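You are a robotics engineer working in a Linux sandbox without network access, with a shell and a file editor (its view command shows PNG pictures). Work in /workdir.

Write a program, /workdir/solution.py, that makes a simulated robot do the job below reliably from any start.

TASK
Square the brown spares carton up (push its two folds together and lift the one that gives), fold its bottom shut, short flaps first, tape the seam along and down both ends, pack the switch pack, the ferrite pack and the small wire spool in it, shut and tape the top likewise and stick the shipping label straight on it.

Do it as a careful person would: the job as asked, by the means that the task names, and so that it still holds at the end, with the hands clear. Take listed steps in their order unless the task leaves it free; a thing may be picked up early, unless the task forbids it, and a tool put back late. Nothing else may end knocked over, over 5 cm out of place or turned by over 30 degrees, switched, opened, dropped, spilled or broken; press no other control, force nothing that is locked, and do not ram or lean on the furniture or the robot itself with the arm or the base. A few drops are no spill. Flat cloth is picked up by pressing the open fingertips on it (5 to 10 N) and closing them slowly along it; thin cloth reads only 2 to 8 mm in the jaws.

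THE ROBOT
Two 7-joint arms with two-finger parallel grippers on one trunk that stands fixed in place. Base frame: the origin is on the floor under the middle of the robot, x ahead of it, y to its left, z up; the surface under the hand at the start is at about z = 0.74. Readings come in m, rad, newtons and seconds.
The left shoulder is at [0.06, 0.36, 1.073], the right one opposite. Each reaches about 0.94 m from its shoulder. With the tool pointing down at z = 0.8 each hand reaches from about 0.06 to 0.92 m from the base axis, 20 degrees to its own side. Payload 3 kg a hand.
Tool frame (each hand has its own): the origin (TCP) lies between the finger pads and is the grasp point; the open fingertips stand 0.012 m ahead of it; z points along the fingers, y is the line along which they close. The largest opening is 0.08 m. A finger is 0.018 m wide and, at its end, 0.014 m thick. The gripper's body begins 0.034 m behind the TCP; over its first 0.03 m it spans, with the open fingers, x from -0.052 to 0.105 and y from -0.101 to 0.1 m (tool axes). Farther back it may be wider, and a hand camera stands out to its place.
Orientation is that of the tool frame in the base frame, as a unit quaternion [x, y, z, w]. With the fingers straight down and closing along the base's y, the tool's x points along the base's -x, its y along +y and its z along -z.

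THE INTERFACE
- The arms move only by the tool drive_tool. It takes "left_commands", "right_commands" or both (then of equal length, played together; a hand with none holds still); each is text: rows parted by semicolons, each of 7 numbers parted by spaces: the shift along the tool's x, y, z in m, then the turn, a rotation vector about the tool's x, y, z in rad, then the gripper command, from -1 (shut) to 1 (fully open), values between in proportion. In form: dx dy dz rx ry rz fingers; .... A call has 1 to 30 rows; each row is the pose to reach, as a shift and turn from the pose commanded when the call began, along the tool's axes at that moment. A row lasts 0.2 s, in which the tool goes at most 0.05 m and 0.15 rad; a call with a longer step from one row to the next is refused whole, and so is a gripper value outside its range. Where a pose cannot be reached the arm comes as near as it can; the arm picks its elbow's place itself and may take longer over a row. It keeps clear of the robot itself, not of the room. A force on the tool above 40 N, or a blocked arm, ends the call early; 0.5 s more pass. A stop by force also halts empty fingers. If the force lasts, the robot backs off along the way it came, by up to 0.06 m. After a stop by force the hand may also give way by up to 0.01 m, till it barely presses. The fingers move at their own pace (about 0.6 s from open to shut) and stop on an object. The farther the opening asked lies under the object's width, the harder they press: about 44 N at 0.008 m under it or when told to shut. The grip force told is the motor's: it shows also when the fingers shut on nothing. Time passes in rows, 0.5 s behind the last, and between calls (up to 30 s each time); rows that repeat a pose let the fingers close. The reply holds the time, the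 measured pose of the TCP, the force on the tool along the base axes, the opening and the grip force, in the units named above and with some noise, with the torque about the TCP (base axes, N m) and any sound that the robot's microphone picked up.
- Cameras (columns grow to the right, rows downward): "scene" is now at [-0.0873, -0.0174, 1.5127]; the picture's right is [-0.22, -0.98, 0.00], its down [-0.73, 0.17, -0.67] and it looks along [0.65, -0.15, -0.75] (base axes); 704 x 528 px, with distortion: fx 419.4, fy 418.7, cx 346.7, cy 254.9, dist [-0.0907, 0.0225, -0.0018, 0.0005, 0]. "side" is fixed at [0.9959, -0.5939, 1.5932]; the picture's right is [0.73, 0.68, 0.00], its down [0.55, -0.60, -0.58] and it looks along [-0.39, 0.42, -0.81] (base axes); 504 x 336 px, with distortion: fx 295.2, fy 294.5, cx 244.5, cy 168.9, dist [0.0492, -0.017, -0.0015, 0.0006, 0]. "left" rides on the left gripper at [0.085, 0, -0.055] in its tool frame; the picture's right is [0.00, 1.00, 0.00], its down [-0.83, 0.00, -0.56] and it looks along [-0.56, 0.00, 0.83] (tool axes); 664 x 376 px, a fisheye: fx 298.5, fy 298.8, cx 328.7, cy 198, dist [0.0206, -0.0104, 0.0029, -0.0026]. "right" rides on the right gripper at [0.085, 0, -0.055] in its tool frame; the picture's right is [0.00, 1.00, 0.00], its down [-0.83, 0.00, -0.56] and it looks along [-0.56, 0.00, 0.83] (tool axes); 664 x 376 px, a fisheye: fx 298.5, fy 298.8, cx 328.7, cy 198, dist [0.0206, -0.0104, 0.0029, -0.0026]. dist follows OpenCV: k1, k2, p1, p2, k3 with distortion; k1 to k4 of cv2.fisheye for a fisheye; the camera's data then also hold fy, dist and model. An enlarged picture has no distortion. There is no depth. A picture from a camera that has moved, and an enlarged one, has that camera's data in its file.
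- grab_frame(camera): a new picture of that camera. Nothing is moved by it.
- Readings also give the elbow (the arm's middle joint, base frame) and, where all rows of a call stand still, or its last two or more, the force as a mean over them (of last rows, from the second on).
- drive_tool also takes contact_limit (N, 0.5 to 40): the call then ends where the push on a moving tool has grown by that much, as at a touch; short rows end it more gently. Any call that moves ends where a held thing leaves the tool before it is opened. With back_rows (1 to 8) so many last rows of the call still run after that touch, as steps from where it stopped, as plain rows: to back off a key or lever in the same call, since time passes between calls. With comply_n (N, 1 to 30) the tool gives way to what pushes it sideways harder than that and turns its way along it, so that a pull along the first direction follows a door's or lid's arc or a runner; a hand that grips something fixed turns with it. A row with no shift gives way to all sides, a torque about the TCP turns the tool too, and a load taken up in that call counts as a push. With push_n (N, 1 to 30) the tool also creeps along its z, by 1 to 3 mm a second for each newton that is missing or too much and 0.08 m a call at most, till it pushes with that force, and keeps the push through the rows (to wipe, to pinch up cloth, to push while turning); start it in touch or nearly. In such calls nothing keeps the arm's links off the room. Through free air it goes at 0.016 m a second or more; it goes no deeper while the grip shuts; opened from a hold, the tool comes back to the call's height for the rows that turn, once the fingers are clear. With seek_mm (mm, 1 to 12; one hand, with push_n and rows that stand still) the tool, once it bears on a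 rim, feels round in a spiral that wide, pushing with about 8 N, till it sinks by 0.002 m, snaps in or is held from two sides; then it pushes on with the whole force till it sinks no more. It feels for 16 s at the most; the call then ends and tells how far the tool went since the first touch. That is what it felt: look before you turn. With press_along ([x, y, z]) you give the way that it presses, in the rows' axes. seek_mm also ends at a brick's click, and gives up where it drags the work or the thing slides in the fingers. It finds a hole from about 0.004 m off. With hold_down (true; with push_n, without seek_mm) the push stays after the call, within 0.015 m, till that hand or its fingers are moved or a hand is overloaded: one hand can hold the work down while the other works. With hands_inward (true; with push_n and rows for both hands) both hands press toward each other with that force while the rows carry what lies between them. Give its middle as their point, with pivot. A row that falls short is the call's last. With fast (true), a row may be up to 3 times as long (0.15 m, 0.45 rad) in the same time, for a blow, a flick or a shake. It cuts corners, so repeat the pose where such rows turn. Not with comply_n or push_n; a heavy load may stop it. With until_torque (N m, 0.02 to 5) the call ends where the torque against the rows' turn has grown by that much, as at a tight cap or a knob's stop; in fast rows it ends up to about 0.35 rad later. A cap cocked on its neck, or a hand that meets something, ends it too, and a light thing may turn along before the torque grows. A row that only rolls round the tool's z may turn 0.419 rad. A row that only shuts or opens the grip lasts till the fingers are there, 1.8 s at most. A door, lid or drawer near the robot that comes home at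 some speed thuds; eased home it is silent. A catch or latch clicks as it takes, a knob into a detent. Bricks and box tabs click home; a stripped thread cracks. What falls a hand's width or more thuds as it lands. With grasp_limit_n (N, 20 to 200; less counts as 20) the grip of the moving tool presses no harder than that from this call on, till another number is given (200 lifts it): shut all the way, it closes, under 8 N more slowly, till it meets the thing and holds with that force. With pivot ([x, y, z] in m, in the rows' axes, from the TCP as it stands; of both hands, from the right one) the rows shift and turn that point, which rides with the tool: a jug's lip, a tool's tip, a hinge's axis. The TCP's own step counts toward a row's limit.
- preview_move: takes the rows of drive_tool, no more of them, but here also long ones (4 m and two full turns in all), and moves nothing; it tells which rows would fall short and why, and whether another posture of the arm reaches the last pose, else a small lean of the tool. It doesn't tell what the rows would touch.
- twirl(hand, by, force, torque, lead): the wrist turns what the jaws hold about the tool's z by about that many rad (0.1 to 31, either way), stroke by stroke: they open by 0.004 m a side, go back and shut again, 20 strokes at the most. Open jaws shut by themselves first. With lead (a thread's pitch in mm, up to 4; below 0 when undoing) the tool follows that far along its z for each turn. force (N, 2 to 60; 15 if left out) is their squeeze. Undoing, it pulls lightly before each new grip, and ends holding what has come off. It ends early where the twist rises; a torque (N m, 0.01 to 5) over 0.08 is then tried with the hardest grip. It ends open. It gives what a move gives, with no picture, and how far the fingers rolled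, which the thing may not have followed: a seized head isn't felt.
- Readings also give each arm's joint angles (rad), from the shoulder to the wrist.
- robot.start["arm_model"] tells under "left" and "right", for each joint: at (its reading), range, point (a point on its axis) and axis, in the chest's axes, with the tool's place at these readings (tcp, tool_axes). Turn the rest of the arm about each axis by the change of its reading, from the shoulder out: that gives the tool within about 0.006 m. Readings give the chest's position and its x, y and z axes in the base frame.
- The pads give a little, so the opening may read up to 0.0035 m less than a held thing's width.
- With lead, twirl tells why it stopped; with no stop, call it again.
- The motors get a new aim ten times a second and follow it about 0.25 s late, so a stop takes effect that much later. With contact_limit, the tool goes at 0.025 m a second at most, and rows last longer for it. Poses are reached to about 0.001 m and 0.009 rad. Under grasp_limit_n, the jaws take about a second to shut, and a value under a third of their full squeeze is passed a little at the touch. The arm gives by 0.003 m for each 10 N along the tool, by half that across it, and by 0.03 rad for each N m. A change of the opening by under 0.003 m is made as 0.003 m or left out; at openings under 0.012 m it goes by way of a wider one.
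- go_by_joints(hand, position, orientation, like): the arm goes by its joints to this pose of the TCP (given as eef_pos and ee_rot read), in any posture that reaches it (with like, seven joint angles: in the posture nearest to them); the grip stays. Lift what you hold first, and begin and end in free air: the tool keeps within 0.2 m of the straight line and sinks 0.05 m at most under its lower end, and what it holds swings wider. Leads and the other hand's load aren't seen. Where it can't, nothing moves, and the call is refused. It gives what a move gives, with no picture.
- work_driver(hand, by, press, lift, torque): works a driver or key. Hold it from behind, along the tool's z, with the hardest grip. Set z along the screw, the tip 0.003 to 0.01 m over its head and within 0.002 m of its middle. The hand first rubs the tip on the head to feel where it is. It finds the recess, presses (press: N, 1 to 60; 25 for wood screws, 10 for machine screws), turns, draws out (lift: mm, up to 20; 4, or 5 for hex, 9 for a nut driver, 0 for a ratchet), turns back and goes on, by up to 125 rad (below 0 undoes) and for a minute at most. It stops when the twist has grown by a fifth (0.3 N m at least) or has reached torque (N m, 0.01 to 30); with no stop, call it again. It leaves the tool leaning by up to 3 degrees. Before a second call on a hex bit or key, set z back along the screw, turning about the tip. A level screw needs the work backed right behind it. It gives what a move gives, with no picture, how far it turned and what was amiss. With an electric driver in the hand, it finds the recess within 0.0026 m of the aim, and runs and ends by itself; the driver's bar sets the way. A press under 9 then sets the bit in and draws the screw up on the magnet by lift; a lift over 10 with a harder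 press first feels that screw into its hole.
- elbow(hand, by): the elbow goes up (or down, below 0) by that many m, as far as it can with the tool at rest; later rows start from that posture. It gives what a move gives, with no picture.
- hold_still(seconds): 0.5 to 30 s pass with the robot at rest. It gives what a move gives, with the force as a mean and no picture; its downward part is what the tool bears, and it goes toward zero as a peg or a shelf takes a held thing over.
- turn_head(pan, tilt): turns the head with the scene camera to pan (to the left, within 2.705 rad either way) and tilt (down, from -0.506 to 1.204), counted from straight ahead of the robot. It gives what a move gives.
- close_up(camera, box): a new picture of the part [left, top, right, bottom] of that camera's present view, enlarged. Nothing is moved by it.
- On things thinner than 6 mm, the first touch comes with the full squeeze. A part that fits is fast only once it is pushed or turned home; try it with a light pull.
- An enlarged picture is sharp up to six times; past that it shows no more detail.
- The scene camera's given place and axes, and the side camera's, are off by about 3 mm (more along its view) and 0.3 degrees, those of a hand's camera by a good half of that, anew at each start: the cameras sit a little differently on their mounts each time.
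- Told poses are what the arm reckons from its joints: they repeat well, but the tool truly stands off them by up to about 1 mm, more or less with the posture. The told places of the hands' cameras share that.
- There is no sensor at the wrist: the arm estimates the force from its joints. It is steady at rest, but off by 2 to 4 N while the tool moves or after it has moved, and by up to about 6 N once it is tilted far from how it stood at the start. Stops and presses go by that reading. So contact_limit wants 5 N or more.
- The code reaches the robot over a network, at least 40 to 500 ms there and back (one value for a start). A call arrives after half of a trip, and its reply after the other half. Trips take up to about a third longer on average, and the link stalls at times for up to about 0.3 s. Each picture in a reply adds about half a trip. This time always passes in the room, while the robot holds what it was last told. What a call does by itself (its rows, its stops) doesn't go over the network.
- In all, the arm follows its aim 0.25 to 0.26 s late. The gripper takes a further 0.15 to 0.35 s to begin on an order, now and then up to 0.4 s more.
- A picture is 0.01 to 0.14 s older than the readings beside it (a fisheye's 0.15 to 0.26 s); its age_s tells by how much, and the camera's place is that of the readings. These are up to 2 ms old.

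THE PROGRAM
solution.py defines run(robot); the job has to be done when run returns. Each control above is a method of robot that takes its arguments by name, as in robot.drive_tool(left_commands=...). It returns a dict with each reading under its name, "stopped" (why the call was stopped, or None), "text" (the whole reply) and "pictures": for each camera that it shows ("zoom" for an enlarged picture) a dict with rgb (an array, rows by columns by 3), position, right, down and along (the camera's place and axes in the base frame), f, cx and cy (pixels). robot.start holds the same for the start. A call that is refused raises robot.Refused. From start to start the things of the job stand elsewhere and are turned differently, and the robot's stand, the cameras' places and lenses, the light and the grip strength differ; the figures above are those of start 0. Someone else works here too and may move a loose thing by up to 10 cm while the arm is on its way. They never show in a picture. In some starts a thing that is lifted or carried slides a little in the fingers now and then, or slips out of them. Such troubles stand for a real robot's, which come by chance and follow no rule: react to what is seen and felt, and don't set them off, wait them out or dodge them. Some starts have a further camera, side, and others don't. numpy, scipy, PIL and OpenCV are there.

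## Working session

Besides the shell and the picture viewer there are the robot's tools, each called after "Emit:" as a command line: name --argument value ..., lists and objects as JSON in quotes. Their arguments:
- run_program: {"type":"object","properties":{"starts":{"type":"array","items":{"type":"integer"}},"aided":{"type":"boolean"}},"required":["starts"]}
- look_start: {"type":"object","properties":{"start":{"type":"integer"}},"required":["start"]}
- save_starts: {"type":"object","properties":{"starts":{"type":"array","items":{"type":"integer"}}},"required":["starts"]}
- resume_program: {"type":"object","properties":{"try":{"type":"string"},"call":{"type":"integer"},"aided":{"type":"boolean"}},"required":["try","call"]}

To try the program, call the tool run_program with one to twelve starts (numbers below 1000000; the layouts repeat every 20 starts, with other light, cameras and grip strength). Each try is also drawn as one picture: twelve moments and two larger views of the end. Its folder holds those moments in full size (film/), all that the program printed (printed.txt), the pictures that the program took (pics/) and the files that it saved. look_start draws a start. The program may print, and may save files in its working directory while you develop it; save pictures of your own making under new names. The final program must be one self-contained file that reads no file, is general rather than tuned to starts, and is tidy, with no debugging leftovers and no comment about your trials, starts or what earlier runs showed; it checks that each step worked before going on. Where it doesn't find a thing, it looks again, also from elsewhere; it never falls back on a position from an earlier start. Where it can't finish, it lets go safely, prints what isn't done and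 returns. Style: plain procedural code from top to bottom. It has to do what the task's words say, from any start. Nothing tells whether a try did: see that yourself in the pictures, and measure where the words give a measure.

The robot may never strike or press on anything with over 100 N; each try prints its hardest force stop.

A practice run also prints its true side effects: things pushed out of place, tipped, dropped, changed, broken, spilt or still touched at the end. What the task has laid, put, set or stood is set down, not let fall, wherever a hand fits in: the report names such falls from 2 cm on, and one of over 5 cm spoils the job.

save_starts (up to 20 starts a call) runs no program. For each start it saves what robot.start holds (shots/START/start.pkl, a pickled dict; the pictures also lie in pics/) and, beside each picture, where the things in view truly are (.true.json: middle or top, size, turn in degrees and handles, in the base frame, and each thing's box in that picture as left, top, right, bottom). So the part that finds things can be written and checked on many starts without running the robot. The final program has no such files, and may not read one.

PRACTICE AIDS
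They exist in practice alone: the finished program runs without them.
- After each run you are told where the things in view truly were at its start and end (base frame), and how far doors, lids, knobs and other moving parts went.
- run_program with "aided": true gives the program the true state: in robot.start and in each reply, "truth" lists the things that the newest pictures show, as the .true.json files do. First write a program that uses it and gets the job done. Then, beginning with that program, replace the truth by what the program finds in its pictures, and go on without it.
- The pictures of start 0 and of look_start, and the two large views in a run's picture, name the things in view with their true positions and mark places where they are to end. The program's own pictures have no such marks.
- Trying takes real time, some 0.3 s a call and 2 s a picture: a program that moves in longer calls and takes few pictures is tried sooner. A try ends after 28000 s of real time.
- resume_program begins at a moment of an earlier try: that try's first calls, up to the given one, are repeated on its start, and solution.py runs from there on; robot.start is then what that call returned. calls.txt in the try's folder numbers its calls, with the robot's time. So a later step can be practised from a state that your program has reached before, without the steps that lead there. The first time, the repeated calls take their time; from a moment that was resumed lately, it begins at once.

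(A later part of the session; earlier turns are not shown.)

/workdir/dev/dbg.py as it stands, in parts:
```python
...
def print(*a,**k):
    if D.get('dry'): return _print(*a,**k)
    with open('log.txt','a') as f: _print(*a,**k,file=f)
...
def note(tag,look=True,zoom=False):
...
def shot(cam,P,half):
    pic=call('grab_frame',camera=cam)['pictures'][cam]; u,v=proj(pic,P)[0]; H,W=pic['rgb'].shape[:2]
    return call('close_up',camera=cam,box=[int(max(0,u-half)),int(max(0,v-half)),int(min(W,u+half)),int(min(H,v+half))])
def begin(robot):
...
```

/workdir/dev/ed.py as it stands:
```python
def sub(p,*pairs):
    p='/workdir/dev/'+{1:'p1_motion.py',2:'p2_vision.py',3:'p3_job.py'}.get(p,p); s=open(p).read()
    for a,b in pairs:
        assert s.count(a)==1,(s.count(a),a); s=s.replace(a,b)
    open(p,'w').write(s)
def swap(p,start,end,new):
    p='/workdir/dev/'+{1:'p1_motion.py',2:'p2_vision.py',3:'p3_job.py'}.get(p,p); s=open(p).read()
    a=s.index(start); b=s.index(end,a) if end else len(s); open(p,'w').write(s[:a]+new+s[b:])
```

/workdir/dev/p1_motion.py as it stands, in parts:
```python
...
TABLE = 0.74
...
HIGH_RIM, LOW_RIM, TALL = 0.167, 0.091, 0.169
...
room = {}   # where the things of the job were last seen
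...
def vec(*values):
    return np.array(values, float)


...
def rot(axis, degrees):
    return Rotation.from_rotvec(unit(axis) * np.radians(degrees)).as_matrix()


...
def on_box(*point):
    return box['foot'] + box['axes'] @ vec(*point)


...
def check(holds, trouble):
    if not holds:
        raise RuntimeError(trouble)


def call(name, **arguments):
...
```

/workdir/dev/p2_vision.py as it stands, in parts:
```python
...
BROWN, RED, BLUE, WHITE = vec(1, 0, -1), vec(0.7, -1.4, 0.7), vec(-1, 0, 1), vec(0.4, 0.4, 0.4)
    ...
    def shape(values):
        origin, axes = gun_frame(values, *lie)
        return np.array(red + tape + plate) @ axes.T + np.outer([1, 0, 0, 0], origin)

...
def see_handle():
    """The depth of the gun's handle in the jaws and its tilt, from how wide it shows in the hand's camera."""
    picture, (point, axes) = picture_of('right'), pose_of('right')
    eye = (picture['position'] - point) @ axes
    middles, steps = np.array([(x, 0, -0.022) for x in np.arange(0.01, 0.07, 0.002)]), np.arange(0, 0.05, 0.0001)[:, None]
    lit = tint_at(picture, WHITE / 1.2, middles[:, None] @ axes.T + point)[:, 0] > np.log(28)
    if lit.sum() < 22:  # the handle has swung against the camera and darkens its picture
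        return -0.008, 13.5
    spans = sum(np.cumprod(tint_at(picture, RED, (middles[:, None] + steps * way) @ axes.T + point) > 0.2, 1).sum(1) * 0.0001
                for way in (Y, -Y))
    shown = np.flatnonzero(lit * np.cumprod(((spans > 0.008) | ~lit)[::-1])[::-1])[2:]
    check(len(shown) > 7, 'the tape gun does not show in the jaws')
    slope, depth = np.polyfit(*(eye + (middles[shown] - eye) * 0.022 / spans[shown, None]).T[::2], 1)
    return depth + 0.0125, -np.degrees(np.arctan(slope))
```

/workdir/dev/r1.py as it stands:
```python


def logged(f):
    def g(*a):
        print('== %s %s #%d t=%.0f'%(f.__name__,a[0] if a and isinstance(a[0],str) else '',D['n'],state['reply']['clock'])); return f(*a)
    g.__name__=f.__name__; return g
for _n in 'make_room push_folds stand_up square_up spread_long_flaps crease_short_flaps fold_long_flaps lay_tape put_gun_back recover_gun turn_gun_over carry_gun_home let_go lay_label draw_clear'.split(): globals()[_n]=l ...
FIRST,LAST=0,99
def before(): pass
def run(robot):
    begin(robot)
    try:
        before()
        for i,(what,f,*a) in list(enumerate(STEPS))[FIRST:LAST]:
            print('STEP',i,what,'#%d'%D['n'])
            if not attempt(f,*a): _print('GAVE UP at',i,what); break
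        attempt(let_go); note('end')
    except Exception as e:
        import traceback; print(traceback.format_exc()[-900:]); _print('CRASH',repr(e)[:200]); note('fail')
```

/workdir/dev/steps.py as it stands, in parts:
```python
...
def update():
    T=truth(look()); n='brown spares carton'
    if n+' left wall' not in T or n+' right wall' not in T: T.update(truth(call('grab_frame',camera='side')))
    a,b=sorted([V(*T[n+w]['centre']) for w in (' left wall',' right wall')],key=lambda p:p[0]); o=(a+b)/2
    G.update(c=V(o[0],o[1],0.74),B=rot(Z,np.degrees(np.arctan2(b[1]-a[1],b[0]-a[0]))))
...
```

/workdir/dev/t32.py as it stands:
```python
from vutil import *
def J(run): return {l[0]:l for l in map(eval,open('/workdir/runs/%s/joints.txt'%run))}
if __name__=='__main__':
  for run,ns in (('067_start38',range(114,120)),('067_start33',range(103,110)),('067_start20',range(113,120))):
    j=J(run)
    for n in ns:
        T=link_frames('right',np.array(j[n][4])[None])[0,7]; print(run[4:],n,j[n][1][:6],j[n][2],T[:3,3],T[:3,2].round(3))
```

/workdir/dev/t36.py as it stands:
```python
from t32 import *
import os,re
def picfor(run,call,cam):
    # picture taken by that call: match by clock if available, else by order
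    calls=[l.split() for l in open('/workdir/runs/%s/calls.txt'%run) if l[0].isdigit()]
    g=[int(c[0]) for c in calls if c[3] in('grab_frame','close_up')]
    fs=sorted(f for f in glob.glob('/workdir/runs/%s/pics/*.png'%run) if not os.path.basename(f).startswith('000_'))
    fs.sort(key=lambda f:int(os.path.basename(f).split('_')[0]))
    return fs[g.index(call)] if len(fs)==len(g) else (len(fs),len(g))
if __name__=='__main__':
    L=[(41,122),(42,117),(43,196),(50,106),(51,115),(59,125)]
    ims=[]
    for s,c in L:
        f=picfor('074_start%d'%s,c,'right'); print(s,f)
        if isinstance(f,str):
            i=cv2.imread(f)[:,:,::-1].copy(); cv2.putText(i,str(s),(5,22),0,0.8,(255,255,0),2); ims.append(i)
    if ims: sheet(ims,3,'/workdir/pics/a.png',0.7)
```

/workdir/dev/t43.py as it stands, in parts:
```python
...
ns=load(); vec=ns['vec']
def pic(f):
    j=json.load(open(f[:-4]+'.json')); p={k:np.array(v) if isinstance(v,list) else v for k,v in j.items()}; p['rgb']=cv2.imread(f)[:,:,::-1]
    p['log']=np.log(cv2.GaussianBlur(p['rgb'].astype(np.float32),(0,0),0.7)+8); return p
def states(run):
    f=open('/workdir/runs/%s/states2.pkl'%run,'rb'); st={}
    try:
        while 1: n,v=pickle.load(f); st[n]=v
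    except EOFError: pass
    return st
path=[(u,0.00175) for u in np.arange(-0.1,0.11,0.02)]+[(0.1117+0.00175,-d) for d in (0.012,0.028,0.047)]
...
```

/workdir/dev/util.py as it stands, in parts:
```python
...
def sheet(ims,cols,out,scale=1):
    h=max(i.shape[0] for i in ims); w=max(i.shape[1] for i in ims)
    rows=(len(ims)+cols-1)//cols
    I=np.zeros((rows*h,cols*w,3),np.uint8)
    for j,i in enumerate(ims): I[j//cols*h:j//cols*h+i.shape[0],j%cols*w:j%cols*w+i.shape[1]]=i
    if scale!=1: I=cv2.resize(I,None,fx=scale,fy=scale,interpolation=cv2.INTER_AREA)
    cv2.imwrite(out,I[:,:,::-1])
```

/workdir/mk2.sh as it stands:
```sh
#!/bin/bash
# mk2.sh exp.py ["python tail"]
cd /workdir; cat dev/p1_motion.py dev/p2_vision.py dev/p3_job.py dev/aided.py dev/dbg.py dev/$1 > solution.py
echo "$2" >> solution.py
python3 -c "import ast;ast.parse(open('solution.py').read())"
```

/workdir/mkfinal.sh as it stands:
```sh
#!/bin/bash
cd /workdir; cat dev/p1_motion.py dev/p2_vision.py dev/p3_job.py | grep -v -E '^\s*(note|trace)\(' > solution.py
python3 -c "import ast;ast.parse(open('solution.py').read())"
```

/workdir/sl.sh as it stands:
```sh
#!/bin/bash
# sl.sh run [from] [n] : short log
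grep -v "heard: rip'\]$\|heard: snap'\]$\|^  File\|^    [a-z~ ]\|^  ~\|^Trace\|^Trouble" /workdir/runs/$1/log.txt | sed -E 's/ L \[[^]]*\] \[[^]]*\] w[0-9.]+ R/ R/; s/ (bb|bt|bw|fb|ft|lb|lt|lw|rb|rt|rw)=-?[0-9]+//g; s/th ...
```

Emit:
resume_program --try "089_start150" --call 279 --aided true

```text
start 150: the program ran to its end; ended at 702 s after 28 calls; force stops 0; side effects: spares carton back top is still touched; spares carton front top is still touched; spares gun is still touched; picture: runs/090_start150/film.png
truly, at the start (base frame, m): brown spares carton middle [0.666, -0.152, 0.742], turned -95.0 degrees; switch pack middle [0.546, 0.003, 0.757], turned 57.0 degrees; brown spares carton inside top [0.627, -0.149, 0.818], turned -95.0 degrees; ferrite pack middle [0.648, 0.058, 0.756], turned -79.0 degrees; small wire spool middle [0.649, 0.177, 0.756], turned 84.0 degrees; shipping label middle [0.776, 0.142, 0.815], turned -114.0 degrees; brown spares carton back bottom flap middle [0.569, -0.294, 0.751], turned to 0.0 degrees (shut 90.0, open 0.0); brown spares carton back wall middle [0.653, -0.301, 0.751], turned to 178.0 degrees (shut 90.0, open 0.0); brown spares carton right bottom flap middle [0.57, -0.329, 0.744], turned to -0.0 degrees (shut 90.0, open 0.0); brown spares carton front bottom flap middle [0.583, -0.144, 0.742], turned to 0.0 degrees (shut 90.0, open 0.0); brown spares carton right wall middle [0.649, -0.337, 0.744], turned to 2.0 degrees (shut 90.0, open 0.0); brown spares carton left bottom flap middle [0.59, -0.11, 0.748], turned to 0.0 degrees (shut 90.0, open 0.0); brown spares carton left wall middle [0.67, -0.117, 0.748], turned to 2.0 degrees (shut 90.0, open 0.0); brown spares carton back top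 flap middle [0.736, -0.309, 0.751], turned to 0.0 degrees (shut 90.0, open 0.0); brown spares carton right top flap middle [0.729, -0.344, 0.744], turned to -0.0 degrees (shut 90.0, open 0.0); brown spares carton front top flap middle [0.75, -0.16, 0.742], turned to 0.0 degrees (shut 90.0, open 0.0)
truly, at the end (base frame, m): brown spares carton middle [0.659, -0.276, 0.787], turned -165.0 degrees; switch pack middle [0.691, -0.19, 0.764], turned 14.0 degrees; brown spares carton inside top [0.64, -0.202, 0.748], turned -165.0 degrees; ferrite pack middle [0.59, -0.211, 0.763], turned -163.0 degrees; small wire spool middle [0.689, -0.19, 0.797], turned 39.0 degrees; shipping label middle [0.776, 0.142, 0.815], turned -114.0 degrees; red tape gun middle [0.811, -0.152, 0.961], turned 145.0 degrees; brown spares carton back top flap middle [0.627, -0.165, 0.833], turned to 90.3 degrees (shut 90.0, open 0.0); brown spares carton front top flap middle [0.65, -0.239, 0.833], turned to 90.3 degrees (shut 90.0, open 0.0); brown spares carton right wall middle [0.53, -0.231, 0.787], turned to 88.5 degrees (shut 90.0, open 0.0); brown spares carton back wall middle [0.617, -0.128, 0.787], turned to 91.5 degrees (shut 90.0, open 0.0); brown spares carton left top flap middle [0.71, -0.184, 0.829], turned to 90.0 degrees (shut 90.0, open 0.0); brown spares carton back bottom flap middle [0.627, -0.165, 0.742], turned to 90.0 degrees (shut 90.0, open 0.0); brown spares carton front bottom flap middle [0.65, -0.239, 0.742], turned to 90.0 degrees (shut 90.0, open 0.0); brown spares carton left bottom flap middle [0.71, -0.184, 0.745], turned to 89.7 degrees (shut 90.0, open 0.0); brown spares carton left wall middle [0.746, -0.174, 0.787], turned to 88.5 degrees (shut 90.0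, open 0.0)
truly, parts that move: brown spares carton back bottom flap turns from 90 (shut) to 0 (open) degrees: 0 at the start, -102.9 to 90.3 on the way, 90 at the end; brown spares carton back wall turns from 90 (shut) to 0 (open) degrees: 178 at the start, 45 to 178 on the way, 91.5 at the end; brown spares carton right bottom flap turns from 90 (shut) to 0 (open) degrees: -0 at the start, -0 to 90 on the way, 89.7 at the end; brown spares carton front bottom flap turns from 90 (shut) to 0 (open) degrees: 0 at the start, -103.2 to 90.3 on the way, 90 at the end; brown spares carton right wall turns from 90 (shut) to 0 (open) degrees: 2 at the start, 2 to 135 on the way, 88.5 at the end; brown spares carton left bottom flap turns from 90 (shut) to 0 (open) degrees: 0 at the start, 0 to 90 on the way, 89.7 at the end; brown spares carton left wall turns from 90 (shut) to 0 (open) degrees: 2 at the start, 2 to 135 on the way, 88.5 at the end; brown spares carton back top flap turns from 90 (shut) to 0 (open) degrees: 0 at the start, -105.1 to 90.3 on the way, 90.3 at the end
CRASH RuntimeError('end')
```

```bash
cd /workdir; ./sl.sh 090_start150 1 40 200; ./mkfinal.sh; md5sum solution.py
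```

```text
 see#2 standing/0 rs q0.74 (0.638 -0.203) 15 91 88 88 87 88 ERR 1.0 -1.0 -0.0 -0.5 -1.7 -1.8 -2.1 -2.0 
 see#3 tape gun/0 s q0.85 (0.797 -0.575) -2 0 [t0:0.84]
== lay_tape #3 t=655
 plan take_gun 2.75 {'r': None}
 see#5 tape gun/0 r q0.77 (0.785 -0.569) -2 0 ERR -0.7 1.9 0.4 0.0 [t1:0.51 t3:0.38]
 see#7 tape gun/0 r q0.80 (0.785 -0.569) -2 0 ERR -0.4 1.9 0.2 0.0 [t1:0.45 t3:0.13]
 #13 handle 3.4 -0.0140 grip 41
#15 gun upright t=683 R [ 0.8095 -0.1491 1.0444] [ 5.4 3.6 -6.1] w0.0221 GUN ([0.827, -0.154, 1.011], -169.0, 90, [[0.815, -0.157, 1.106]])
 #18 roll -0.043 -0.0010 1.8 
 #19 roll -0.043 -0.0025 3.9 
 #20 roll -0.043 -0.0040 5.5 
 #21 roll -0.043 -0.0055 7.7 heard: rip
 #22 roll -0.028 -0.0055 5.1 heard: rip
 #23 roll -0.010 -0.0055 6.1 heard: rip
#24 rolled t=698 R [ 0.7927 -0.1485 0.9939] [ 9.3 4.4 -8.6] w0.0221 ([0.659, -0.276, 0.787], -165.0, 90)
#25 rolled gun t=698 R [ 0.7927 -0.1485 0.9939] [ 9.3 4.4 -8.6] w0.0221 GUN ([0.811, -0.152, 0.961], 145.0, 92, [[0.797, -0.159, 1.055]])
, in run
 _, gap = roll_on_wall(1, -3, [[-0.043] * 7, [-0.028] * 3, [-0.01] * 3])
RuntimeError: end

#28 fail t=698 R [ 0.7927 -0.1485 0.9939] [ 9.3 4.4 -8.6] w0.0221 ([0.659, -0.276, 0.787], -165.0, 90)
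b955fa182727e27a7f2d6097477daa71  solution.py
```

```bash
cd /workdir/dev; cat > t54.py <<'EOF'
from t51 import *
R='089_start150'; N='090_start150'
box=ns['box']; rot=ns['rot']; Z=ns['Z']
def P(run,c,name): return dict(pic(picfor(run,c,0)),name=name)
def show(t,r): print(t,'q%.2f'%r[1],(r[0][:2]*1000).round(1),r[0][2:].round(1))
box.update(rim=0.091)
for cs,fl in (((249,250,251),[0,0,-54,-54]),((260,261,262),[48,48,-54,-54]),((373,374,375),[88,88,49,49])):
    ps=[P(R,c,n) for c,n in zip(cs,('left','right','scene'))][:2]
    g=vec(0.63,-0.21,8,90,*fl); g=ns['search'](ns['STANDING'],ps,g,0.1,range(-30,31,5)); show(cs,ns['fit'](ns['STANDING'],ps,g,vec(.02,.02,5,3,10,10,10,10)))
for run,c in ((R,280),(N,1)):
    p=P(run,c,'right'); print(p['position'])
    for g in (vec(0.638,-0.203,15,90,88,88,88,88),vec(0.63,-0.21,5,90,88,88,88,88)): show(run,ns['fit'](ns['STANDING'],[p],g,vec(.02,.02,5,3,2,2,4,4)))
for run,c in ((R,293),(N,13),(R,346)):
    p=P(run,c,'right'); print(run,c,p['position'].round(4),p['along'].round(3))
    z=0.56*p['down']*-1+0.83*p['along']; A=ns['tool'](z,p['right']); pt=p['position']-A@vec(0.085,0,-0.055)
    ns['state']['reply']={'right_eef_pos':pt,'right_ee_rot':ns['Rotation'].from_matrix(A).as_quat()}; ns['picture_of']=lambda cam:p; print('  ',pt.round(4).tolist(),ns['see_handle']())
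EOF
OMP_NUM_THREADS=1 python3 t54.py; ls ../runs/090_start150/pics | head -8 | tr '\n' ' '
```

```text
(249, 250, 251) q0.76 [ 634.4 -201.3] [ 12.6  91.5  -0.1  -2.1 -52.4 -56. ]
(260, 261, 262) q0.85 [ 638.8 -205.3] [ 15.4  92.   46.7  47.1 -53.8 -55.3]
(373, 374, 375) q0.91 [ 645.2 -201.2] [16.4 91.8 88.  87.  46.2 47.8]
[ 0.7 -0.4  1.1]
089_start150 q0.85 [ 638.1 -203.8] [15.5 91.4 88.  88.  87.7 87.7]
089_start150 q0.86 [ 638.1 -203.9] [15.3 91.4 88.  87.9 87.9 87.5]
326_right.json 326_right.png 327_scene.json 327_scene.png 328_scene.json 328_scene.png 330_right.json 330_right.png Traceback (most recent call last):
  File "/workdir/dev/t54.py", line 11, in <module>
    p=P(run,c,'right'); print(p['position'])
  File "/workdir/dev/t54.py", line 4, in P
    def P(run,c,name): return dict(pic(picfor(run,c,0)),name=name)
                                   ~~~^^^^^^^^^^^^^^^^^
  File "/workdir/dev/t43.py", line 6, in pic
    j=json.load(open(f[:-4]+'.json')); p={k:np.array(v) if isinstance(v,list) else v for k,v in j.items()}; p['rgb']=cv2.imread(f)[:,:,::-1]
                     ~~~~~~^~~~~~~~
TypeError: can only concatenate tuple (not "str") to tuple
```

```bash
cd /workdir/dev; ls ../runs/090_start150/pics | grep png | tr '\n' ' '; sed -i 's/for run,c in ((R,280),(N,1)):/for run,c in ((R,280),):/; s/((R,293),(N,13),(R,346))/((R,293),(R,346))/' t54.py; cat >> t54.py <<'EOF'
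np.set_printoptions(precision=4)
for f in sorted(glob.glob('/workdir/runs/090_start150/pics/*right.png')): p=pic(f); print(f[-13:],p['position'],p['along'])
for c in (280,285,287,293,346,354): p=P(R,c,'right'); print(c,p['position'],p['along'])
for c in (285,287,354):
    p=P(R,c,'right'); show(c,ns['fit'](ns['FLAT_GUN'],[p],vec(0.785,-0.569,-2,0),vec(.02,.02,10,8)))
EOF
OMP_NUM_THREADS=1 python3 t54.py | tail -n +7
```

```text
326_right.png 327_scene.png 328_scene.png 330_right.png 332_right.png 338_right.png 340_scene.png 349_scene.png 350_scene.png 351_side.png 352_zoom.png 353_scene.png 089_start150 293 [ 0.8 -0.2  1.1] [-0.2  0.7 -0.6]
   [0.8074, -0.1478, 1.0424] (np.float64(-0.016208679392788104), np.float64(1.980071875521473))
089_start150 346 [ 0.4 -0.3  1. ] [ 0.1  0.9 -0.5]
   [0.4439, -0.2418, 0.9511] (np.float64(-0.01125249294701465), np.float64(7.087224228579588))
326_right.png [ 0.6928 -0.4055  1.0755] [-0.1461  0.5408 -0.8284]
330_right.png [ 0.637  -0.595   0.9271] [ 0.6342 -0.0203 -0.7729]
332_right.png [ 0.6255 -0.5913  0.8718] [ 0.6333 -0.0156 -0.7737]
338_right.png [ 0.8257 -0.1937  1.1336] [-0.229   0.7414 -0.6308]
280 [ 0.6924 -0.4056  1.0759] [-0.1415  0.5396 -0.83  ]
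285 [ 0.6255 -0.5889  0.9267] [ 0.6357 -0.0194 -0.7717]
287 [ 0.6258 -0.5888  0.8724] [ 0.6331 -0.0217 -0.7738]
293 [ 0.8242 -0.1919  1.132 ] [-0.2358  0.7381 -0.6323]
346 [ 0.4157 -0.3034  1.0263] [ 0.07    0.8578 -0.5091]
354 [ 0.6255 -0.5885  0.9221] [ 0.6587 -0.0242 -0.7521]
285 q0.80 [ 785.7 -568.4] [-1.9  0. ]
287 q0.69 [ 786.1 -568.4] [-1.9  0. ]
354 q0.84 [ 786.7 -567.2] [-1.3  0. ]
```

```bash
cd /workdir/dev; grep -h " handle " ../runs/088_*/log.txt | awk '{printf "%s/%.0f/%s ",$3,$4*1000,$6}'; echo; python3 - <<'EOF'
from t36 import *
R='/workdir/runs/089_start150/'
fs=[picfor('089_start150',293,0),'/workdir/runs/090_start150/pics/338_right.png',picfor('089_start150',520,0),picfor('089_start150',346,0)]
ims=[cv2.imread(f)[:,:,::-1].copy() for f in fs]
i=cv2.imread(R+'film/07_771s.png')[:,:,::-1]; print(i.shape); h,w=i.shape[:2]; c=i[int(h*.38):int(h*.8),int(w*.5):]; ims.append(cv2.resize(c,(664,376)))
i=cv2.imread('/workdir/runs/090_start150/pics/352_zoom.png')[:,:,::-1]; ims.append(cv2.resize(i,(376,376)))
sheet(ims,2,'/workdir/pics/a.png',0.8)
EOF
```

```text
5.0/-9/38 4.9/-8/38 4.9/-10/38 5.5/-8/38 5.9/-7/38 6.4/-6/38 6.5/-7/38 7.3/-6/38 4.4/-5/35 0.9/-6/35 4.8/-5/35 6.6/-2/35 13.5/-8/23 11.7/-8/24 4.4/-7/23 4.3/-7/23 4.2/-10/40 2.9/-10/40 5.1/-8/39 4.6/-9/40 13.5/-8/21 13.5/-8/21 13.5/-8/21 13.5/-8/21 5.1/-11/43 4.6/-11/43 5.1/-10/43 5.9/-9/43 13.5/-8/23 13.5/-8/23 4.4/-9/24 5.0/-8/23 6.4/-7/35 7.6/-6/35 6.7/-6/35 8.6/-4/35 13.5/-8/22 13.2/-6/22 10.4/-8/22 12.1/-6/22 5.4/-4/27 4.9/-3/27 5.1/-5/27 6.3/-4/27 4.8/-8/37 4.1/-7/37 4.7/-9/37 5.8/-7/37 
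(400, 640, 3)
```

View /workdir/pics/a.png

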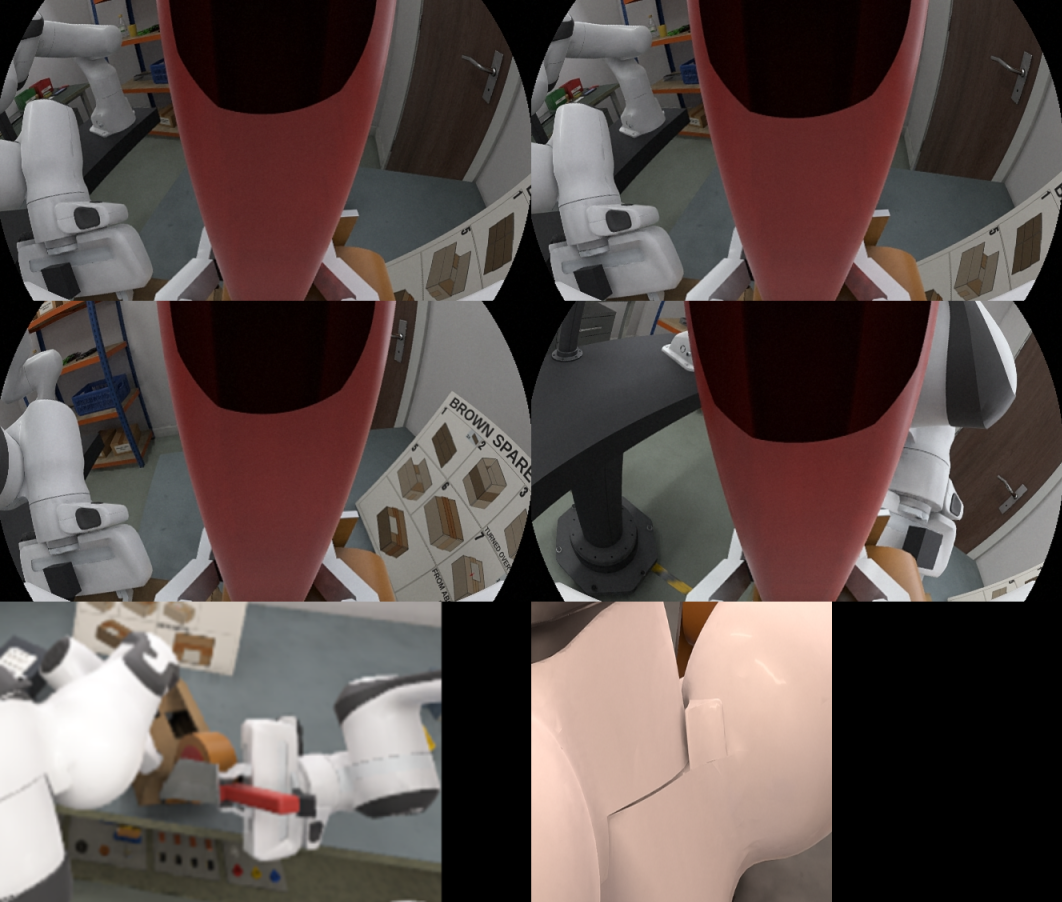

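```bash
cd /workdir; cat > /tmp/tail.txt <<'EOF'
def run(robot):
    begin(robot)
    box.update(foot=vec(0.638,-0.203,TABLE),axes=rot(Z,15),rim=LOW_RIM,top=LOW_RIM+0.01,flaps=[88]*4,shear=90,goods={})
    print(robot.start['text'][-900:])
    note('now'); note('now gun')
    for cam in ('left','right','side','scene'):
        g=call('grab_frame',camera=cam); print(cam,[(t['name'][-16:],t['centre'],t.get('yaw'),t.get('tilt')) for t in g['truth'] if t['name'] in('brown spares carton','red tape gun','brown spares carton left wall','brown spares carton right wall')])
    shot('left',on_box(0.125,0,0.07),120); shot('side',on_box(0.125,0,0.07),30)
EOF
./mk2.sh r1.py "$(cat /tmp/tail.txt)"
```

```text
(no output)
```

Emit:
resume_program --try "089_start150" --call 303 --aided true

```text
start 150: the program ran to its end; ended at 711 s after 10 calls; force stops 0; side effects: spares carton back top is still touched; spares carton front top is still touched; spares gun is still touched; picture: runs/091_start150/film.png
truly, at the start (base frame, m): brown spares carton middle [0.666, -0.152, 0.742], turned -95.0 degrees; switch pack middle [0.546, 0.003, 0.757], turned 57.0 degrees; brown spares carton inside top [0.627, -0.149, 0.818], turned -95.0 degrees; ferrite pack middle [0.648, 0.058, 0.756], turned -79.0 degrees; small wire spool middle [0.649, 0.177, 0.756], turned 84.0 degrees; shipping label middle [0.776, 0.142, 0.815], turned -114.0 degrees; brown spares carton back bottom flap middle [0.569, -0.294, 0.751], turned to 0.0 degrees (shut 90.0, open 0.0); brown spares carton back wall middle [0.653, -0.301, 0.751], turned to 178.0 degrees (shut 90.0, open 0.0); brown spares carton right bottom flap middle [0.57, -0.329, 0.744], turned to -0.0 degrees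 (shut 90.0, open 0.0); brown spares carton front bottom flap middle [0.583, -0.144, 0.742], turned to 0.0 degrees (shut 90.0, open 0.0); brown spares carton right wall middle [0.649, -0.337, 0.744], turned to 2.0 degrees (shut 90.0, open 0.0); brown spares carton left bottom flap middle [0.59, -0.11, 0.748], turned to 0.0 degrees (shut 90.0, open 0.0); brown spares carton left wall middle [0.67, -0.117, 0.748], turned to 2.0 degrees (shut 90.0, open 0.0); brown spares carton back top flap middle [0.736, -0.309, 0.751], turned to 0.0 degrees (shut 90.0, open 0.0); brown spares carton right top flap middle [0.729, -0.344, 0.744], turned to -0.0 degrees (shut 90.0, open 0.0); brown spares carton front top flap middle [0.75, -0.16, 0.742], turned to 0.0 degrees (shut 90.0, open 0.0)
truly, at the end (base frame, m): brown spares carton middle [0.659, -0.276, 0.787], turned -165.0 degrees; ferrite pack middle [0.59, -0.211, 0.763], turned -163.0 degrees; shipping label middle [0.776, 0.142, 0.815], turned -114.0 degrees; brown spares carton right top flap middle [0.567, -0.22, 0.829], turned to 90.0 degrees (shut 90.0, open 0.0); red tape gun middle [0.805, -0.148, 0.929], turned 104.0 degrees; brown spares carton back top flap middle [0.627, -0.165, 0.833], turned to 90.3 degrees (shut 90.0, open 0.0); brown spares carton front top flap middle [0.65, -0.239, 0.833], turned to 90.3 degrees (shut 90.0, open 0.0); brown spares carton right wall middle [0.53, -0.231, 0.787], turned to 88.5 degrees (shut 90.0, open 0.0); brown spares carton right bottom flap middle [0.567, -0.22, 0.745], turned to 89.7 degrees (shut 90.0, open 0.0); brown spares carton back wall middle [0.617, -0.128, 0.787], turned to 91.5 degrees (shut 90.0, open 0.0); brown spares carton left top flap middle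 [0.71, -0.185, 0.829], turned to 90.0 degrees (shut 90.0, open 0.0); brown spares carton left wall middle [0.746, -0.174, 0.787], turned to 88.5 degrees (shut 90.0, open 0.0); carton leaflet middle [1.038, -0.203, 0.873], turned -93.0 degrees; label feeder middle [0.806, 0.128, 0.777], turned -114.0 degrees
truly, parts that move: brown spares carton back bottom flap turns from 90 (shut) to 0 (open) degrees: 0 at the start, 0 to 0 on the way, 0 at the end; brown spares carton back wall turns from 90 (shut) to 0 (open) degrees: 178 at the start, 91.5 to 178 on the way, 91.5 at the end; brown spares carton right bottom flap turns from 90 (shut) to 0 (open) degrees: -0 at the start, -0 to 89.7 on the way, 89.7 at the end; brown spares carton front bottom flap turns from 90 (shut) to 0 (open) degrees: 0 at the start, 0 to 90 on the way, 90 at the end; brown spares carton right wall turns from 90 (shut) to 0 (open) degrees: 2 at the start, 2 to 88.5 on the way, 88.5 at the end; brown spares carton left bottom flap turns from 90 (shut) to 0 (open) degrees: 0 at the start, 0 to 0 on the way, 0 at the end; brown spares carton left wall turns from 90 (shut) to 0 (open) degrees: 2 at the start, 2 to 88.5 on the way, 88.5 at the end; brown spares carton back top flap turns from 90 (shut) to 0 (open) degrees: 0 at the start, 0 to 90.3 on the way, 90.3 at the end
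```

```bash
cd /workdir; ./mkfinal.sh; cat runs/091_start150/log.txt | cut -c1-330; ls runs/091_start150/pics | grep png | tr '\n' ' '
```

```text
clock: 705.2
left_eef_pos: [0.5953, -0.2153, 0.8489]
left_ee_rot: [0.426, 0.818, -0.18, 0.342]
left_ft_force: [-2.3, 2.5, 19.6]
left_still pressing with: 19
left_wrist_torque: [-0.04, 0.4, -0.1]
left_width: 0.08
left_grip_force: 0.1
left_joint angles: [-1.607, -1.145, 2.258, 1.503, 1.988, 0.503, -1.372]
left_elbow: [0.135, 0.0529, 1.1561]
right_eef_pos: [0.787, -0.1464, 0.9615]
right_ee_rot: [0.44, 0.567, 0.416, -0.559]
right_ft_force: [9.5, 3.9, -6.5]
right_wrist_torque: [0.49, -0.59, 0.48]
right_width: 0.0223
right_grip_force: 40.4
right_joint angles: [-0.316, 1.33, 0.744, 0.841, 0.752, 1.571, 1.208]
right_elbow: [0.383, -0.407, 1.0899]
right joints allow a turn about the tool's z of: [0.873, -5.061]
chest position: [-0.0002, 0.0, 1.073]
chest axes: [[1.0, 0.0, 0.0001], [0.0, 1.0, -0.0002], [-0.0001, 0.0002, 1.0]]
head pan, tilt: [0.204, 0.707]
#1 now t=705 L [ 0.5953 -0.2153  0.8489] [-2.3  2.5 19.6] w0.0800 R [ 0.787  -0.1464  0.9615] [ 9.5  3.9 -6.5] w0.0223 ([0.659, -0.276, 0.787], -165.0, 90) bt=90 bw=92 fb=90 ft=90 lt=90 lw=88 rb=90 rt=90 rw=88
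#2 now gun t=705 L [ 0.5953 -0.2153  0.8489] [-2.3  2.5 19.6] w0.0800 R [ 0.787  -0.1464  0.9615] [ 9.5  3.9 -6.5] w0.0223 GUN ([0.805, -0.148, 0.929], 104.0, 94, [[0.79, -0.158, 1.022]])
left [('wn spares carton', [0.659, -0.276, 0.787], -165.0, 90), ('red tape gun', [0.805, -0.148, 0.929], 104.0, 93), ('arton right wall', [0.53, -0.231, 0.787], None, None), ('carton left wall', [0.746, -0.174, 0.787], None, None)]
right [('wn spares carton', [0.659, -0.276, 0.787], -165.0, 90), ('red tape gun', [0.805, -0.148, 0.929], 104.0, 93), ('arton right wall', [0.53, -0.231, 0.787], None, None), ('carton left wall', [0.746, -0.174, 0.787], None, None)]
side [('wn spares carton', [0.659, -0.276, 0.787], -165.0, 90), ('red tape gun', [0.805, -0.148, 0.929], 104.0, 93), ('arton right wall', [0.53, -0.231, 0.787], None, None), ('carton left wall', [0.746, -0.174, 0.787], None, None)]
scene [('wn spares carton', [0.659, -0.276, 0.787], -165.0, 90), ('red tape gun', [0.805, -0.148, 0.929], 104.0, 93), ('arton right wall', [0.53, -0.231, 0.787], None, None), ('carton left wall', [0.746, -0.174, 0.787], None, None)]
353_scene.png 354_scene.png 355_left.png 356_right.png 357_side.png 358_scene.png 359_left.png 360_zoom.png 361_side.png 362_zoom.png 
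```

```bash
cd /workdir; cd dev; cat > t55.py <<'EOF'
from t51 import *
tint_at=ns['tint_at']; RED=ns['RED']; WHITE=ns['WHITE']; Y=ns['Y']
C0=vec(0.085,0,-0.055); M0=np.array([[0,1,0],[-0.8290,0,-0.5592],[-0.5592,0,0.8290]])
def frame(p):
    A=np.array([p['right'],p['down'],p['along']]).T@M0; return p['position']-A@C0,A
def cases():
    out=[]
    for d in sorted(glob.glob('/workdir/runs/08[578]_*')):
        run=os.path.basename(d); L=open(d+'/log.txt').read().split('\n')
        for i,l in enumerate(L):
            m=re.match(r'  #(\d+) handle (\S+) (\S+)',l)
            if not m: continue
            g=[x for x in L[i+1:i+4] if 'gun upright' in x and 'GUN (' in x]
            if not g: continue
            c,yaw,tilt,h=eval(g[0].split('GUN ')[1]); p=pic(picfor(run,int(m.group(1)),0)); pt,A=frame(p)
            c,h=(vec(*c)-pt)@A,(vec(*h[0])-pt)@A
            out.append((run[1:3]+run[9:]+'#'+m.group(1),p,c,h,float(m.group(2)),float(m.group(3))))
    return out
if __name__=='__main__':
    np.set_printoptions(precision=2,linewidth=200)
    p=pic(picfor('089_start150',293,0)); pt,A=frame(p); steps=np.arange(0,0.05,0.0001)[:,None]
    middles=np.array([(x,0,-0.022) for x in np.arange(0.01,0.07,0.002)])
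    for c in (293,520):
        p=pic(picfor('089_start150',c,0)); pt,A=frame(p)
        for way in (Y,-Y):
            T=tint_at(p,RED,(middles[:,None]+steps*way)@A.T+pt); print(c,np.cumprod(T>0.2,1).sum(1)[:24])
            if c==293 and way[1]>0:
                for r in (2,6,10,14,18,22): n=np.cumprod(T[r]>0.2).sum(); print('    ',r,T[r,0].round(2),T[r,max(0,n-40):n+15:3])
    for name,p,c,h,t,d in cases():
        k=(h[2]-c[2])/(h[0]-c[0]); true=c[2]+k*(-0.1755-c[0]); est=d+np.tan(np.radians(t))*0.1755
        print('%s:%.0f'%(name,(est-true)*1000),end=' ')
EOF
OMP_NUM_THREADS=1 python3 t55.py
```

```text
293 [147 148 150 246 232 219 206 194 180 167 152 151 153 156 157 158 159 161 162 163 165 166 167 168]
     2 0.42 [ 0.41  0.41  0.39  0.38  0.38  0.38  0.37  0.35  0.34  0.33  0.3   0.25  0.24  0.24  0.11 -0.03 -0.09 -0.09 -0.01]
     6 0.42 [0.3  0.31 0.33 0.34 0.35 0.36 0.37 0.4  0.39 0.38 0.37 0.36 0.33 0.23 0.14 0.08 0.06 0.05 0.05]
     10 0.46 [0.43 0.43 0.42 0.42 0.41 0.4  0.38 0.37 0.36 0.34 0.31 0.27 0.25 0.21 0.17 0.11 0.07 0.05 0.04]
     14 0.47 [ 0.47  0.44  0.44  0.42  0.42  0.4   0.41  0.4   0.38  0.36  0.34  0.32  0.27  0.22  0.13  0.06  0.03  0.04 -0.02]
     18 0.53 [ 0.49  0.48  0.46  0.48  0.47  0.46  0.46  0.45  0.42  0.4   0.38  0.35  0.29  0.21  0.1  -0.05 -0.12 -0.11 -0.1 ]
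     22 0.53 [ 0.52  0.52  0.51  0.5   0.52  0.52  0.5   0.49  0.48  0.47  0.45  0.39  0.32  0.23  0.1  -0.02 -0.05 -0.04 -0.05]
293 [110 112 112 114 114 115 116 115 115 116 118 119 121 123 123 124 125 126 127 128 129 130 131 131]
520 [149 150 152 242 228 216 203 191 151 151 151 152 153 155 157 157 158 160 161 162 163 164 165 167]
520 [110 111 112 113 113 114 113 116 117 117 118 118 122 123 123 124 125 126 127 128 129 130 130 131]
8580#123:-14 8580#326:-11 8581#170:2 8582#108:-3 8582#303:-7 8583#125:-2 8583#236:-2 8583#333:-2 8583#445:-1 8583#557:-1 8587#130:-11 8588#128:-2 8589#143:-11 8589#375:-12 8590#110:-7 8590#310:-6 8593#112:5 8593#311:7 8596#117:-1 8596#324:-2 8599#125:1 8599#236:2 8599#439:1 87100#123:-0 87100#321:2 87101#123:2 87101#330:0 87103#127:-1 87103#334:-2 87104#123:-16 87104#369:-11 87106#128:0 87107#132:-5 87107#339:-3 87108#128:4 87108#448:3 87110#112:-2 87110#401:-2 87113#162:-8 87113#535:-10 87115#128:1 87115#356:-1 87118#129:-0 87118#248:0 87118#451:1 87119#123:-7 87119#398:-1 88122#106:1 88122#300:-2 88123#132:8 88123#334:6 88125#112:2 88125#311:2 88126#110:-2 88126#307:-1 88128#128:-5 88128#340:-0 88129#127:-2 88129#332:-3 88131#111:-3 88131#358:-1 88132#111:0 88132#311:-3 88134#113:7 88134#309:6 88136#115:2 88136#318:0 88137#126:4 88137#319:5 88139#125:-2 88139#327:-3 
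```

```bash
cd /workdir/dev; cat > t56.py <<'EOF'
from t55 import *
from scipy.stats import siegelslopes,theilslopes
CS=[]
for name,p,c,h,t,d in cases():
    k=(h[2]-c[2])/(h[0]-c[0]); CS.append((name,p,c[2]+k*(-0.1755-c[0])))
CS.append(('150',pic(picfor('089_start150',293,0)),-0.009+np.tan(np.radians(5))*0.1755))
middles=np.array([(x,0,-0.022) for x in np.arange(0.01,0.07,0.002)]); steps=np.arange(0,0.05,0.0001)[:,None]
def est(p,level,fit):
    pt,A=frame(p); eye=C0
    lit=tint_at(p,WHITE/1.2,middles[:,None]@A.T+pt)[:,0]>np.log(28)
    if lit.sum()<22: return -0.008,13.5,0
    T=[tint_at(p,RED,(middles[:,None]+steps*way)@A.T+pt) for way in (Y,-Y)]
    spans=sum(np.cumprod(t>level(t),1).sum(1)*0.0001 for t in T)
    shown=np.flatnonzero(lit*np.cumprod(((spans>0.008)|~lit)[::-1])[::-1])[2:]
    if len(shown)<8: return np.nan,np.nan,1
    x,z=(eye+(middles[shown]-eye)*0.022/spans[shown,None]).T[::2]
    s,d=fit(x,z,spans[shown]); return d+0.0125,-np.degrees(np.arctan(s)),1
ls=lambda x,z,s:np.polyfit(x,z,1)
sg=lambda x,z,s:siegelslopes(z,x)
def mono(x,z,s):
    k=s<np.minimum.accumulate(s[::-1])[::-1]+0.001; return np.polyfit(x[k],z[k],1) if k.sum()>5 else (np.nan,np.nan)
def med(x,z,s):
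    k=s<np.median(s[-8:])+0.002; return siegelslopes(z[k],x[k])
for ln,level in (('0.2',lambda t:0.2),('half',lambda t:0.5*t[:,:1]),('.6',lambda t:0.6*t[:,:1]),('-.25',lambda t:t[:,:1]-0.25)):
    for fn,fit in (('ls',ls),('siegel',sg),('mono',mono),('med',med)):
        E=[];N=[]
        for name,p,true in CS:
            d,t,m=est(p,level,fit)
            if m: E.append((d+np.tan(np.radians(t))*0.1755-true)*1000); N.append(name)
        E=np.array(E); o=np.argsort(-abs(np.nan_to_num(E,nan=99)))[:5]
        print(ln,fn,len(E),'mean %.1f sd %.1f'%(np.nanmean(E),np.nanstd(E)),' '.join('%s:%.0f'%(N[i],E[i]) for i in o))
print('dark:',' '.join('%s:%.0f'%(n,(-0.008+np.tan(np.radians(13.5))*0.1755-t)*1000) for n,p,t in CS if not est(p,lambda t:0.2,ls)[2]))
EOF
OMP_NUM_THREADS=1 python3 t56.py
```

```text
0.2 ls 63 mean -0.9 sd 5.2 150:-16 87104#123:-12 8589#143:-10 87104#369:-10 8587#130:-9
0.2 siegel 63 mean 1.7 sd 3.2 88123#132:8 8593#311:8 88134#113:8 88134#309:7 88123#334:7
0.2 mono 63 mean 0.7 sd 3.2 88134#113:8 88123#132:8 8593#311:7 8593#112:7 87104#123:-7
0.2 med 63 mean 1.9 sd 3.0 88123#132:8 8593#311:8 88134#113:8 88134#309:7 88123#334:7
half ls 63 mean -0.4 sd 4.1 150:-12 87104#369:-10 8580#123:-9 8580#326:-8 8587#130:-8
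half siegel 63 mean 2.7 sd 2.8 87108#448:9 87108#128:8 8593#311:8 88123#132:6 88123#334:6
half mono 63 mean 0.7 sd 2.5 8593#311:5 88123#132:5 8593#112:5 87104#369:-5 88137#319:5
half med 63 mean 2.8 sd 2.8 87108#448:9 87108#128:8 8593#311:8 88123#132:6 88123#334:6
.6 ls 63 mean 4.4 sd 2.7 8593#311:10 8593#112:9 88125#112:9 88126#307:8 8581#170:8
.6 siegel 63 mean 5.9 sd 3.0 88137#319:11 88126#307:11 87108#448:11 8593#311:11 88125#112:10
.6 mono 63 mean 4.5 sd 2.6 8593#311:10 8593#112:9 88125#112:9 88126#307:8 87118#451:8
.6 med 63 mean 5.9 sd 3.0 88137#319:11 88126#307:11 87108#448:11 8593#311:11 88125#112:10
-.25 ls 63 mean -5.8 sd 5.7 8580#123:-25 8580#326:-20 150:-18 87104#123:-18 8590#110:-16
-.25 siegel 63 mean -2.1 sd 3.2 87100#321:-9 87104#123:-9 87100#123:-8 87119#398:-7 87104#369:-7
-.25 mono 63 mean -3.0 sd 2.7 87104#369:-9 87104#123:-9 87119#398:-8 87100#321:-8 88131#111:-7
-.25 med 63 mean -1.7 sd 2.9 87104#123:-8 87100#123:-8 87119#398:-8 88131#111:-6 87100#321:-6
dark: 8588#128:-3 8596#117:-1 8596#324:-2 87103#334:-3 88126#110:-2 88129#127:-2 88129#332:-3 88132#111:0 88136#115:2
```

```bash
cd /workdir; cat > /tmp/e.py <<'EOF'
import sys,re; sys.path.insert(0,'dev')
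from ed import *
swap(2,"    spans = sum(np.cumprod(","    check(len(shown)",'''    sides = [tint_at(picture, RED, (middles[:, None] + steps * way) @ axes.T + point) for way in (Y, -Y)]
    spans = sum(np.cumprod(tint > tint[:, :1] / 2, 1).sum(1) * 0.0001 for tint in sides)
    shown = np.flatnonzero(lit * np.cumprod(((spans > 0.008) & (sides[0][:, 0] > 0.2) | ~lit)[::-1])[::-1])[2:]
    shown = shown[spans[shown] < np.minimum.accumulate(spans[shown][::-1])[::-1] + 0.001]  # not where the roll shows behind it
''')
EOF
python3 /tmp/e.py; cd dev; cat > t57.py <<'EOF'
from t55 import *
E=[];N=[]
CS=[(n,p,c[2]+(h[2]-c[2])/(h[0]-c[0])*(-0.1755-c[0])) for n,p,c,h,t,d in cases()]+[('150',pic(picfor('089_start150',293,0)),0.0064)]
for n,p,true in CS:
    pt,A=frame(p); ns['state']['reply']={'right_eef_pos':pt,'right_ee_rot':ns['Rotation'].from_matrix(A).as_quat()}; ns['picture_of']=lambda cam:p
    d,t=ns['see_handle'](); E.append((d+np.tan(np.radians(t))*0.1755-true)*1000)
print(len(E),np.mean(E),np.std(E),min(E),max(E),E[-1])
for d in sorted(glob.glob('/workdir/runs/08[78]_*')):
    run=os.path.basename(d); st=states(run); room=pickle.loads(st[5])[1]; S=room['station']; y0=ns['bearing'](S['axes'][:,0]); out=[]; last=None
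    for l in open(d+'/log.txt'):
        m=re.match(r'  see#\d+ standing/0 \S+ q\S+ \((\S+) (\S+)\) (\S+)',l)
        if m: last=[float(v) for v in m.groups()]
        if l.startswith(('== lay_tape','STEP 4','STEP 7')) and last: out.append('%s %+3.0f %+3.0f %+3.0f'%({'=':'T','4':'o','7':'p'}[l[0] if l[0]=='=' else l[5]],(last[0]-S['foot'][0])*1000,(last[1]-S['foot'][1])*1000,last[2]-y0))
    print(run[-3:],'%.3f %.3f %2.0f |'%(*S['foot'][:2],y0),' | '.join(out[:5]))
EOF
OMP_NUM_THREADS=1 python3 t57.py
```

```text
72 0.4620566837226424 2.4764978353272804 -4.913075470130127 5.167046369398422 1.130181067264163
100 0.567 -0.270  9 | T +16  -3  -2 | o +14  +2  -2 | p +10 -12  -4 | T +17 -13  -0
101 0.528 -0.270 19 | T +11  +1  +1 | o  +7  +2  -1 | p  +9  -1  +0 | T +17  +0  +3
103 0.495 -0.270 23 | T +12  +0  +0 | o +10  +3  -1 | p +10  +3  -1 | T +16  +2  +3
104 0.569 -0.203 11 | T +12  +6  -1 | o +17  +9  +1 | p +18  +9  +1 | T +24 +11  +5
106 0.557 -0.265 12 | T +12  -3  -1 | o  +9  -8  -2
107 0.528 -0.112 25 | T  +7 +12  -0 | o +10 +10  -0 | p +11  +9  -0 | T +15 +13  +4
108 0.476 -0.132 28 | T +10  -3  +0 | o +14  -4  -1 | p +20 -10  +1 | T +15 -13  +2
110 0.617 -0.215  5 | T +13  +4  -1 | o +14  +7  -1 | p +14  +7  -1 | T +20  +7  +2 | T +17 +12  +1
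113 0.573 -0.108 14 | T +10  -8  -0 | T  +1  +5  -0 | o  -1  -1  -1 | p  +0  -2  -1 | T  +6  -0  +2
115 0.566 -0.153 14 | T  +3  +1  +1 | o  +4  -0  +1 | p  +4  -1  +1 | T +10  +1  +5
118 0.538 -0.270 16 | T  +1  +1  -0 | T +23 +12  +4 | o +21 +10  +2 | p +21 +11  +3 | T +22 +16  +7
119 0.502 -0.270 22 | T  +8  +2  -0 | o +11  +3  -1 | p +11  +3  -1 | T +15  +3  +2 | T  +9  +6  -0
122 0.605 -0.172  7 | T +10  +6  +0 | o +10  +8  -1 | p +11  +8  -1 | T +15 +12  +2
123 0.502 -0.268 22 | T  +4 +10  +1 | o  +7  +6  +1 | p  +7  +8  +1 | T +12  +8  +5
125 0.614 -0.270  3 | T  +5 +10  -0 | o  +3 +11  +4 | p  +3 +12  +4 | T  +9 +11  +7
126 0.567 -0.270  9 | T  +7  -2  -2 | o  +7  -4  -2 | p  +7  -3  -2 | T +11  -4  +1
128 0.474 -0.128 28 | T +10  +6  +1 | o +12  +7  +0 | p +13  +7  +0 | T +17  +9  +3
129 0.528 -0.247 19 | T  +4  -4  +0 | o  +5 -10  -2 | p  +5  -8  -2 | T +11  -8  +2
131 0.528 -0.232 20 | T  +6  -1  +0 | o +10  -3  +1 | p +10  -3  +1 | T +15  -3  +5 | T +12  -0  +3
132 0.616 -0.226  4 | T +11  -0  -0 | o +13  -4  -0 | p +13  -4  -0 | T +16  -2  +3
134 0.564 -0.172 14 | T +17  -3  -1 | o +18  -2  -1 | p +18  -3  -1 | T +27  -4  +3
136 0.506 -0.137 27 | T  +5  +5  -2 | o  +2 +12  -4 | p  +2 +12  -4 | T  +8 +15  -0
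137 0.564 -0.234 11 | T  +3  +2  -2 | o  -0  +1  -2 | p  +1  +1  -2 | T  +5  +4  +2
139 0.507 -0.270 22 | T  +0  +3  +0 | o  +1  +3  -2 | p  +1  +4  -2 | T  +5  +4  +2
```

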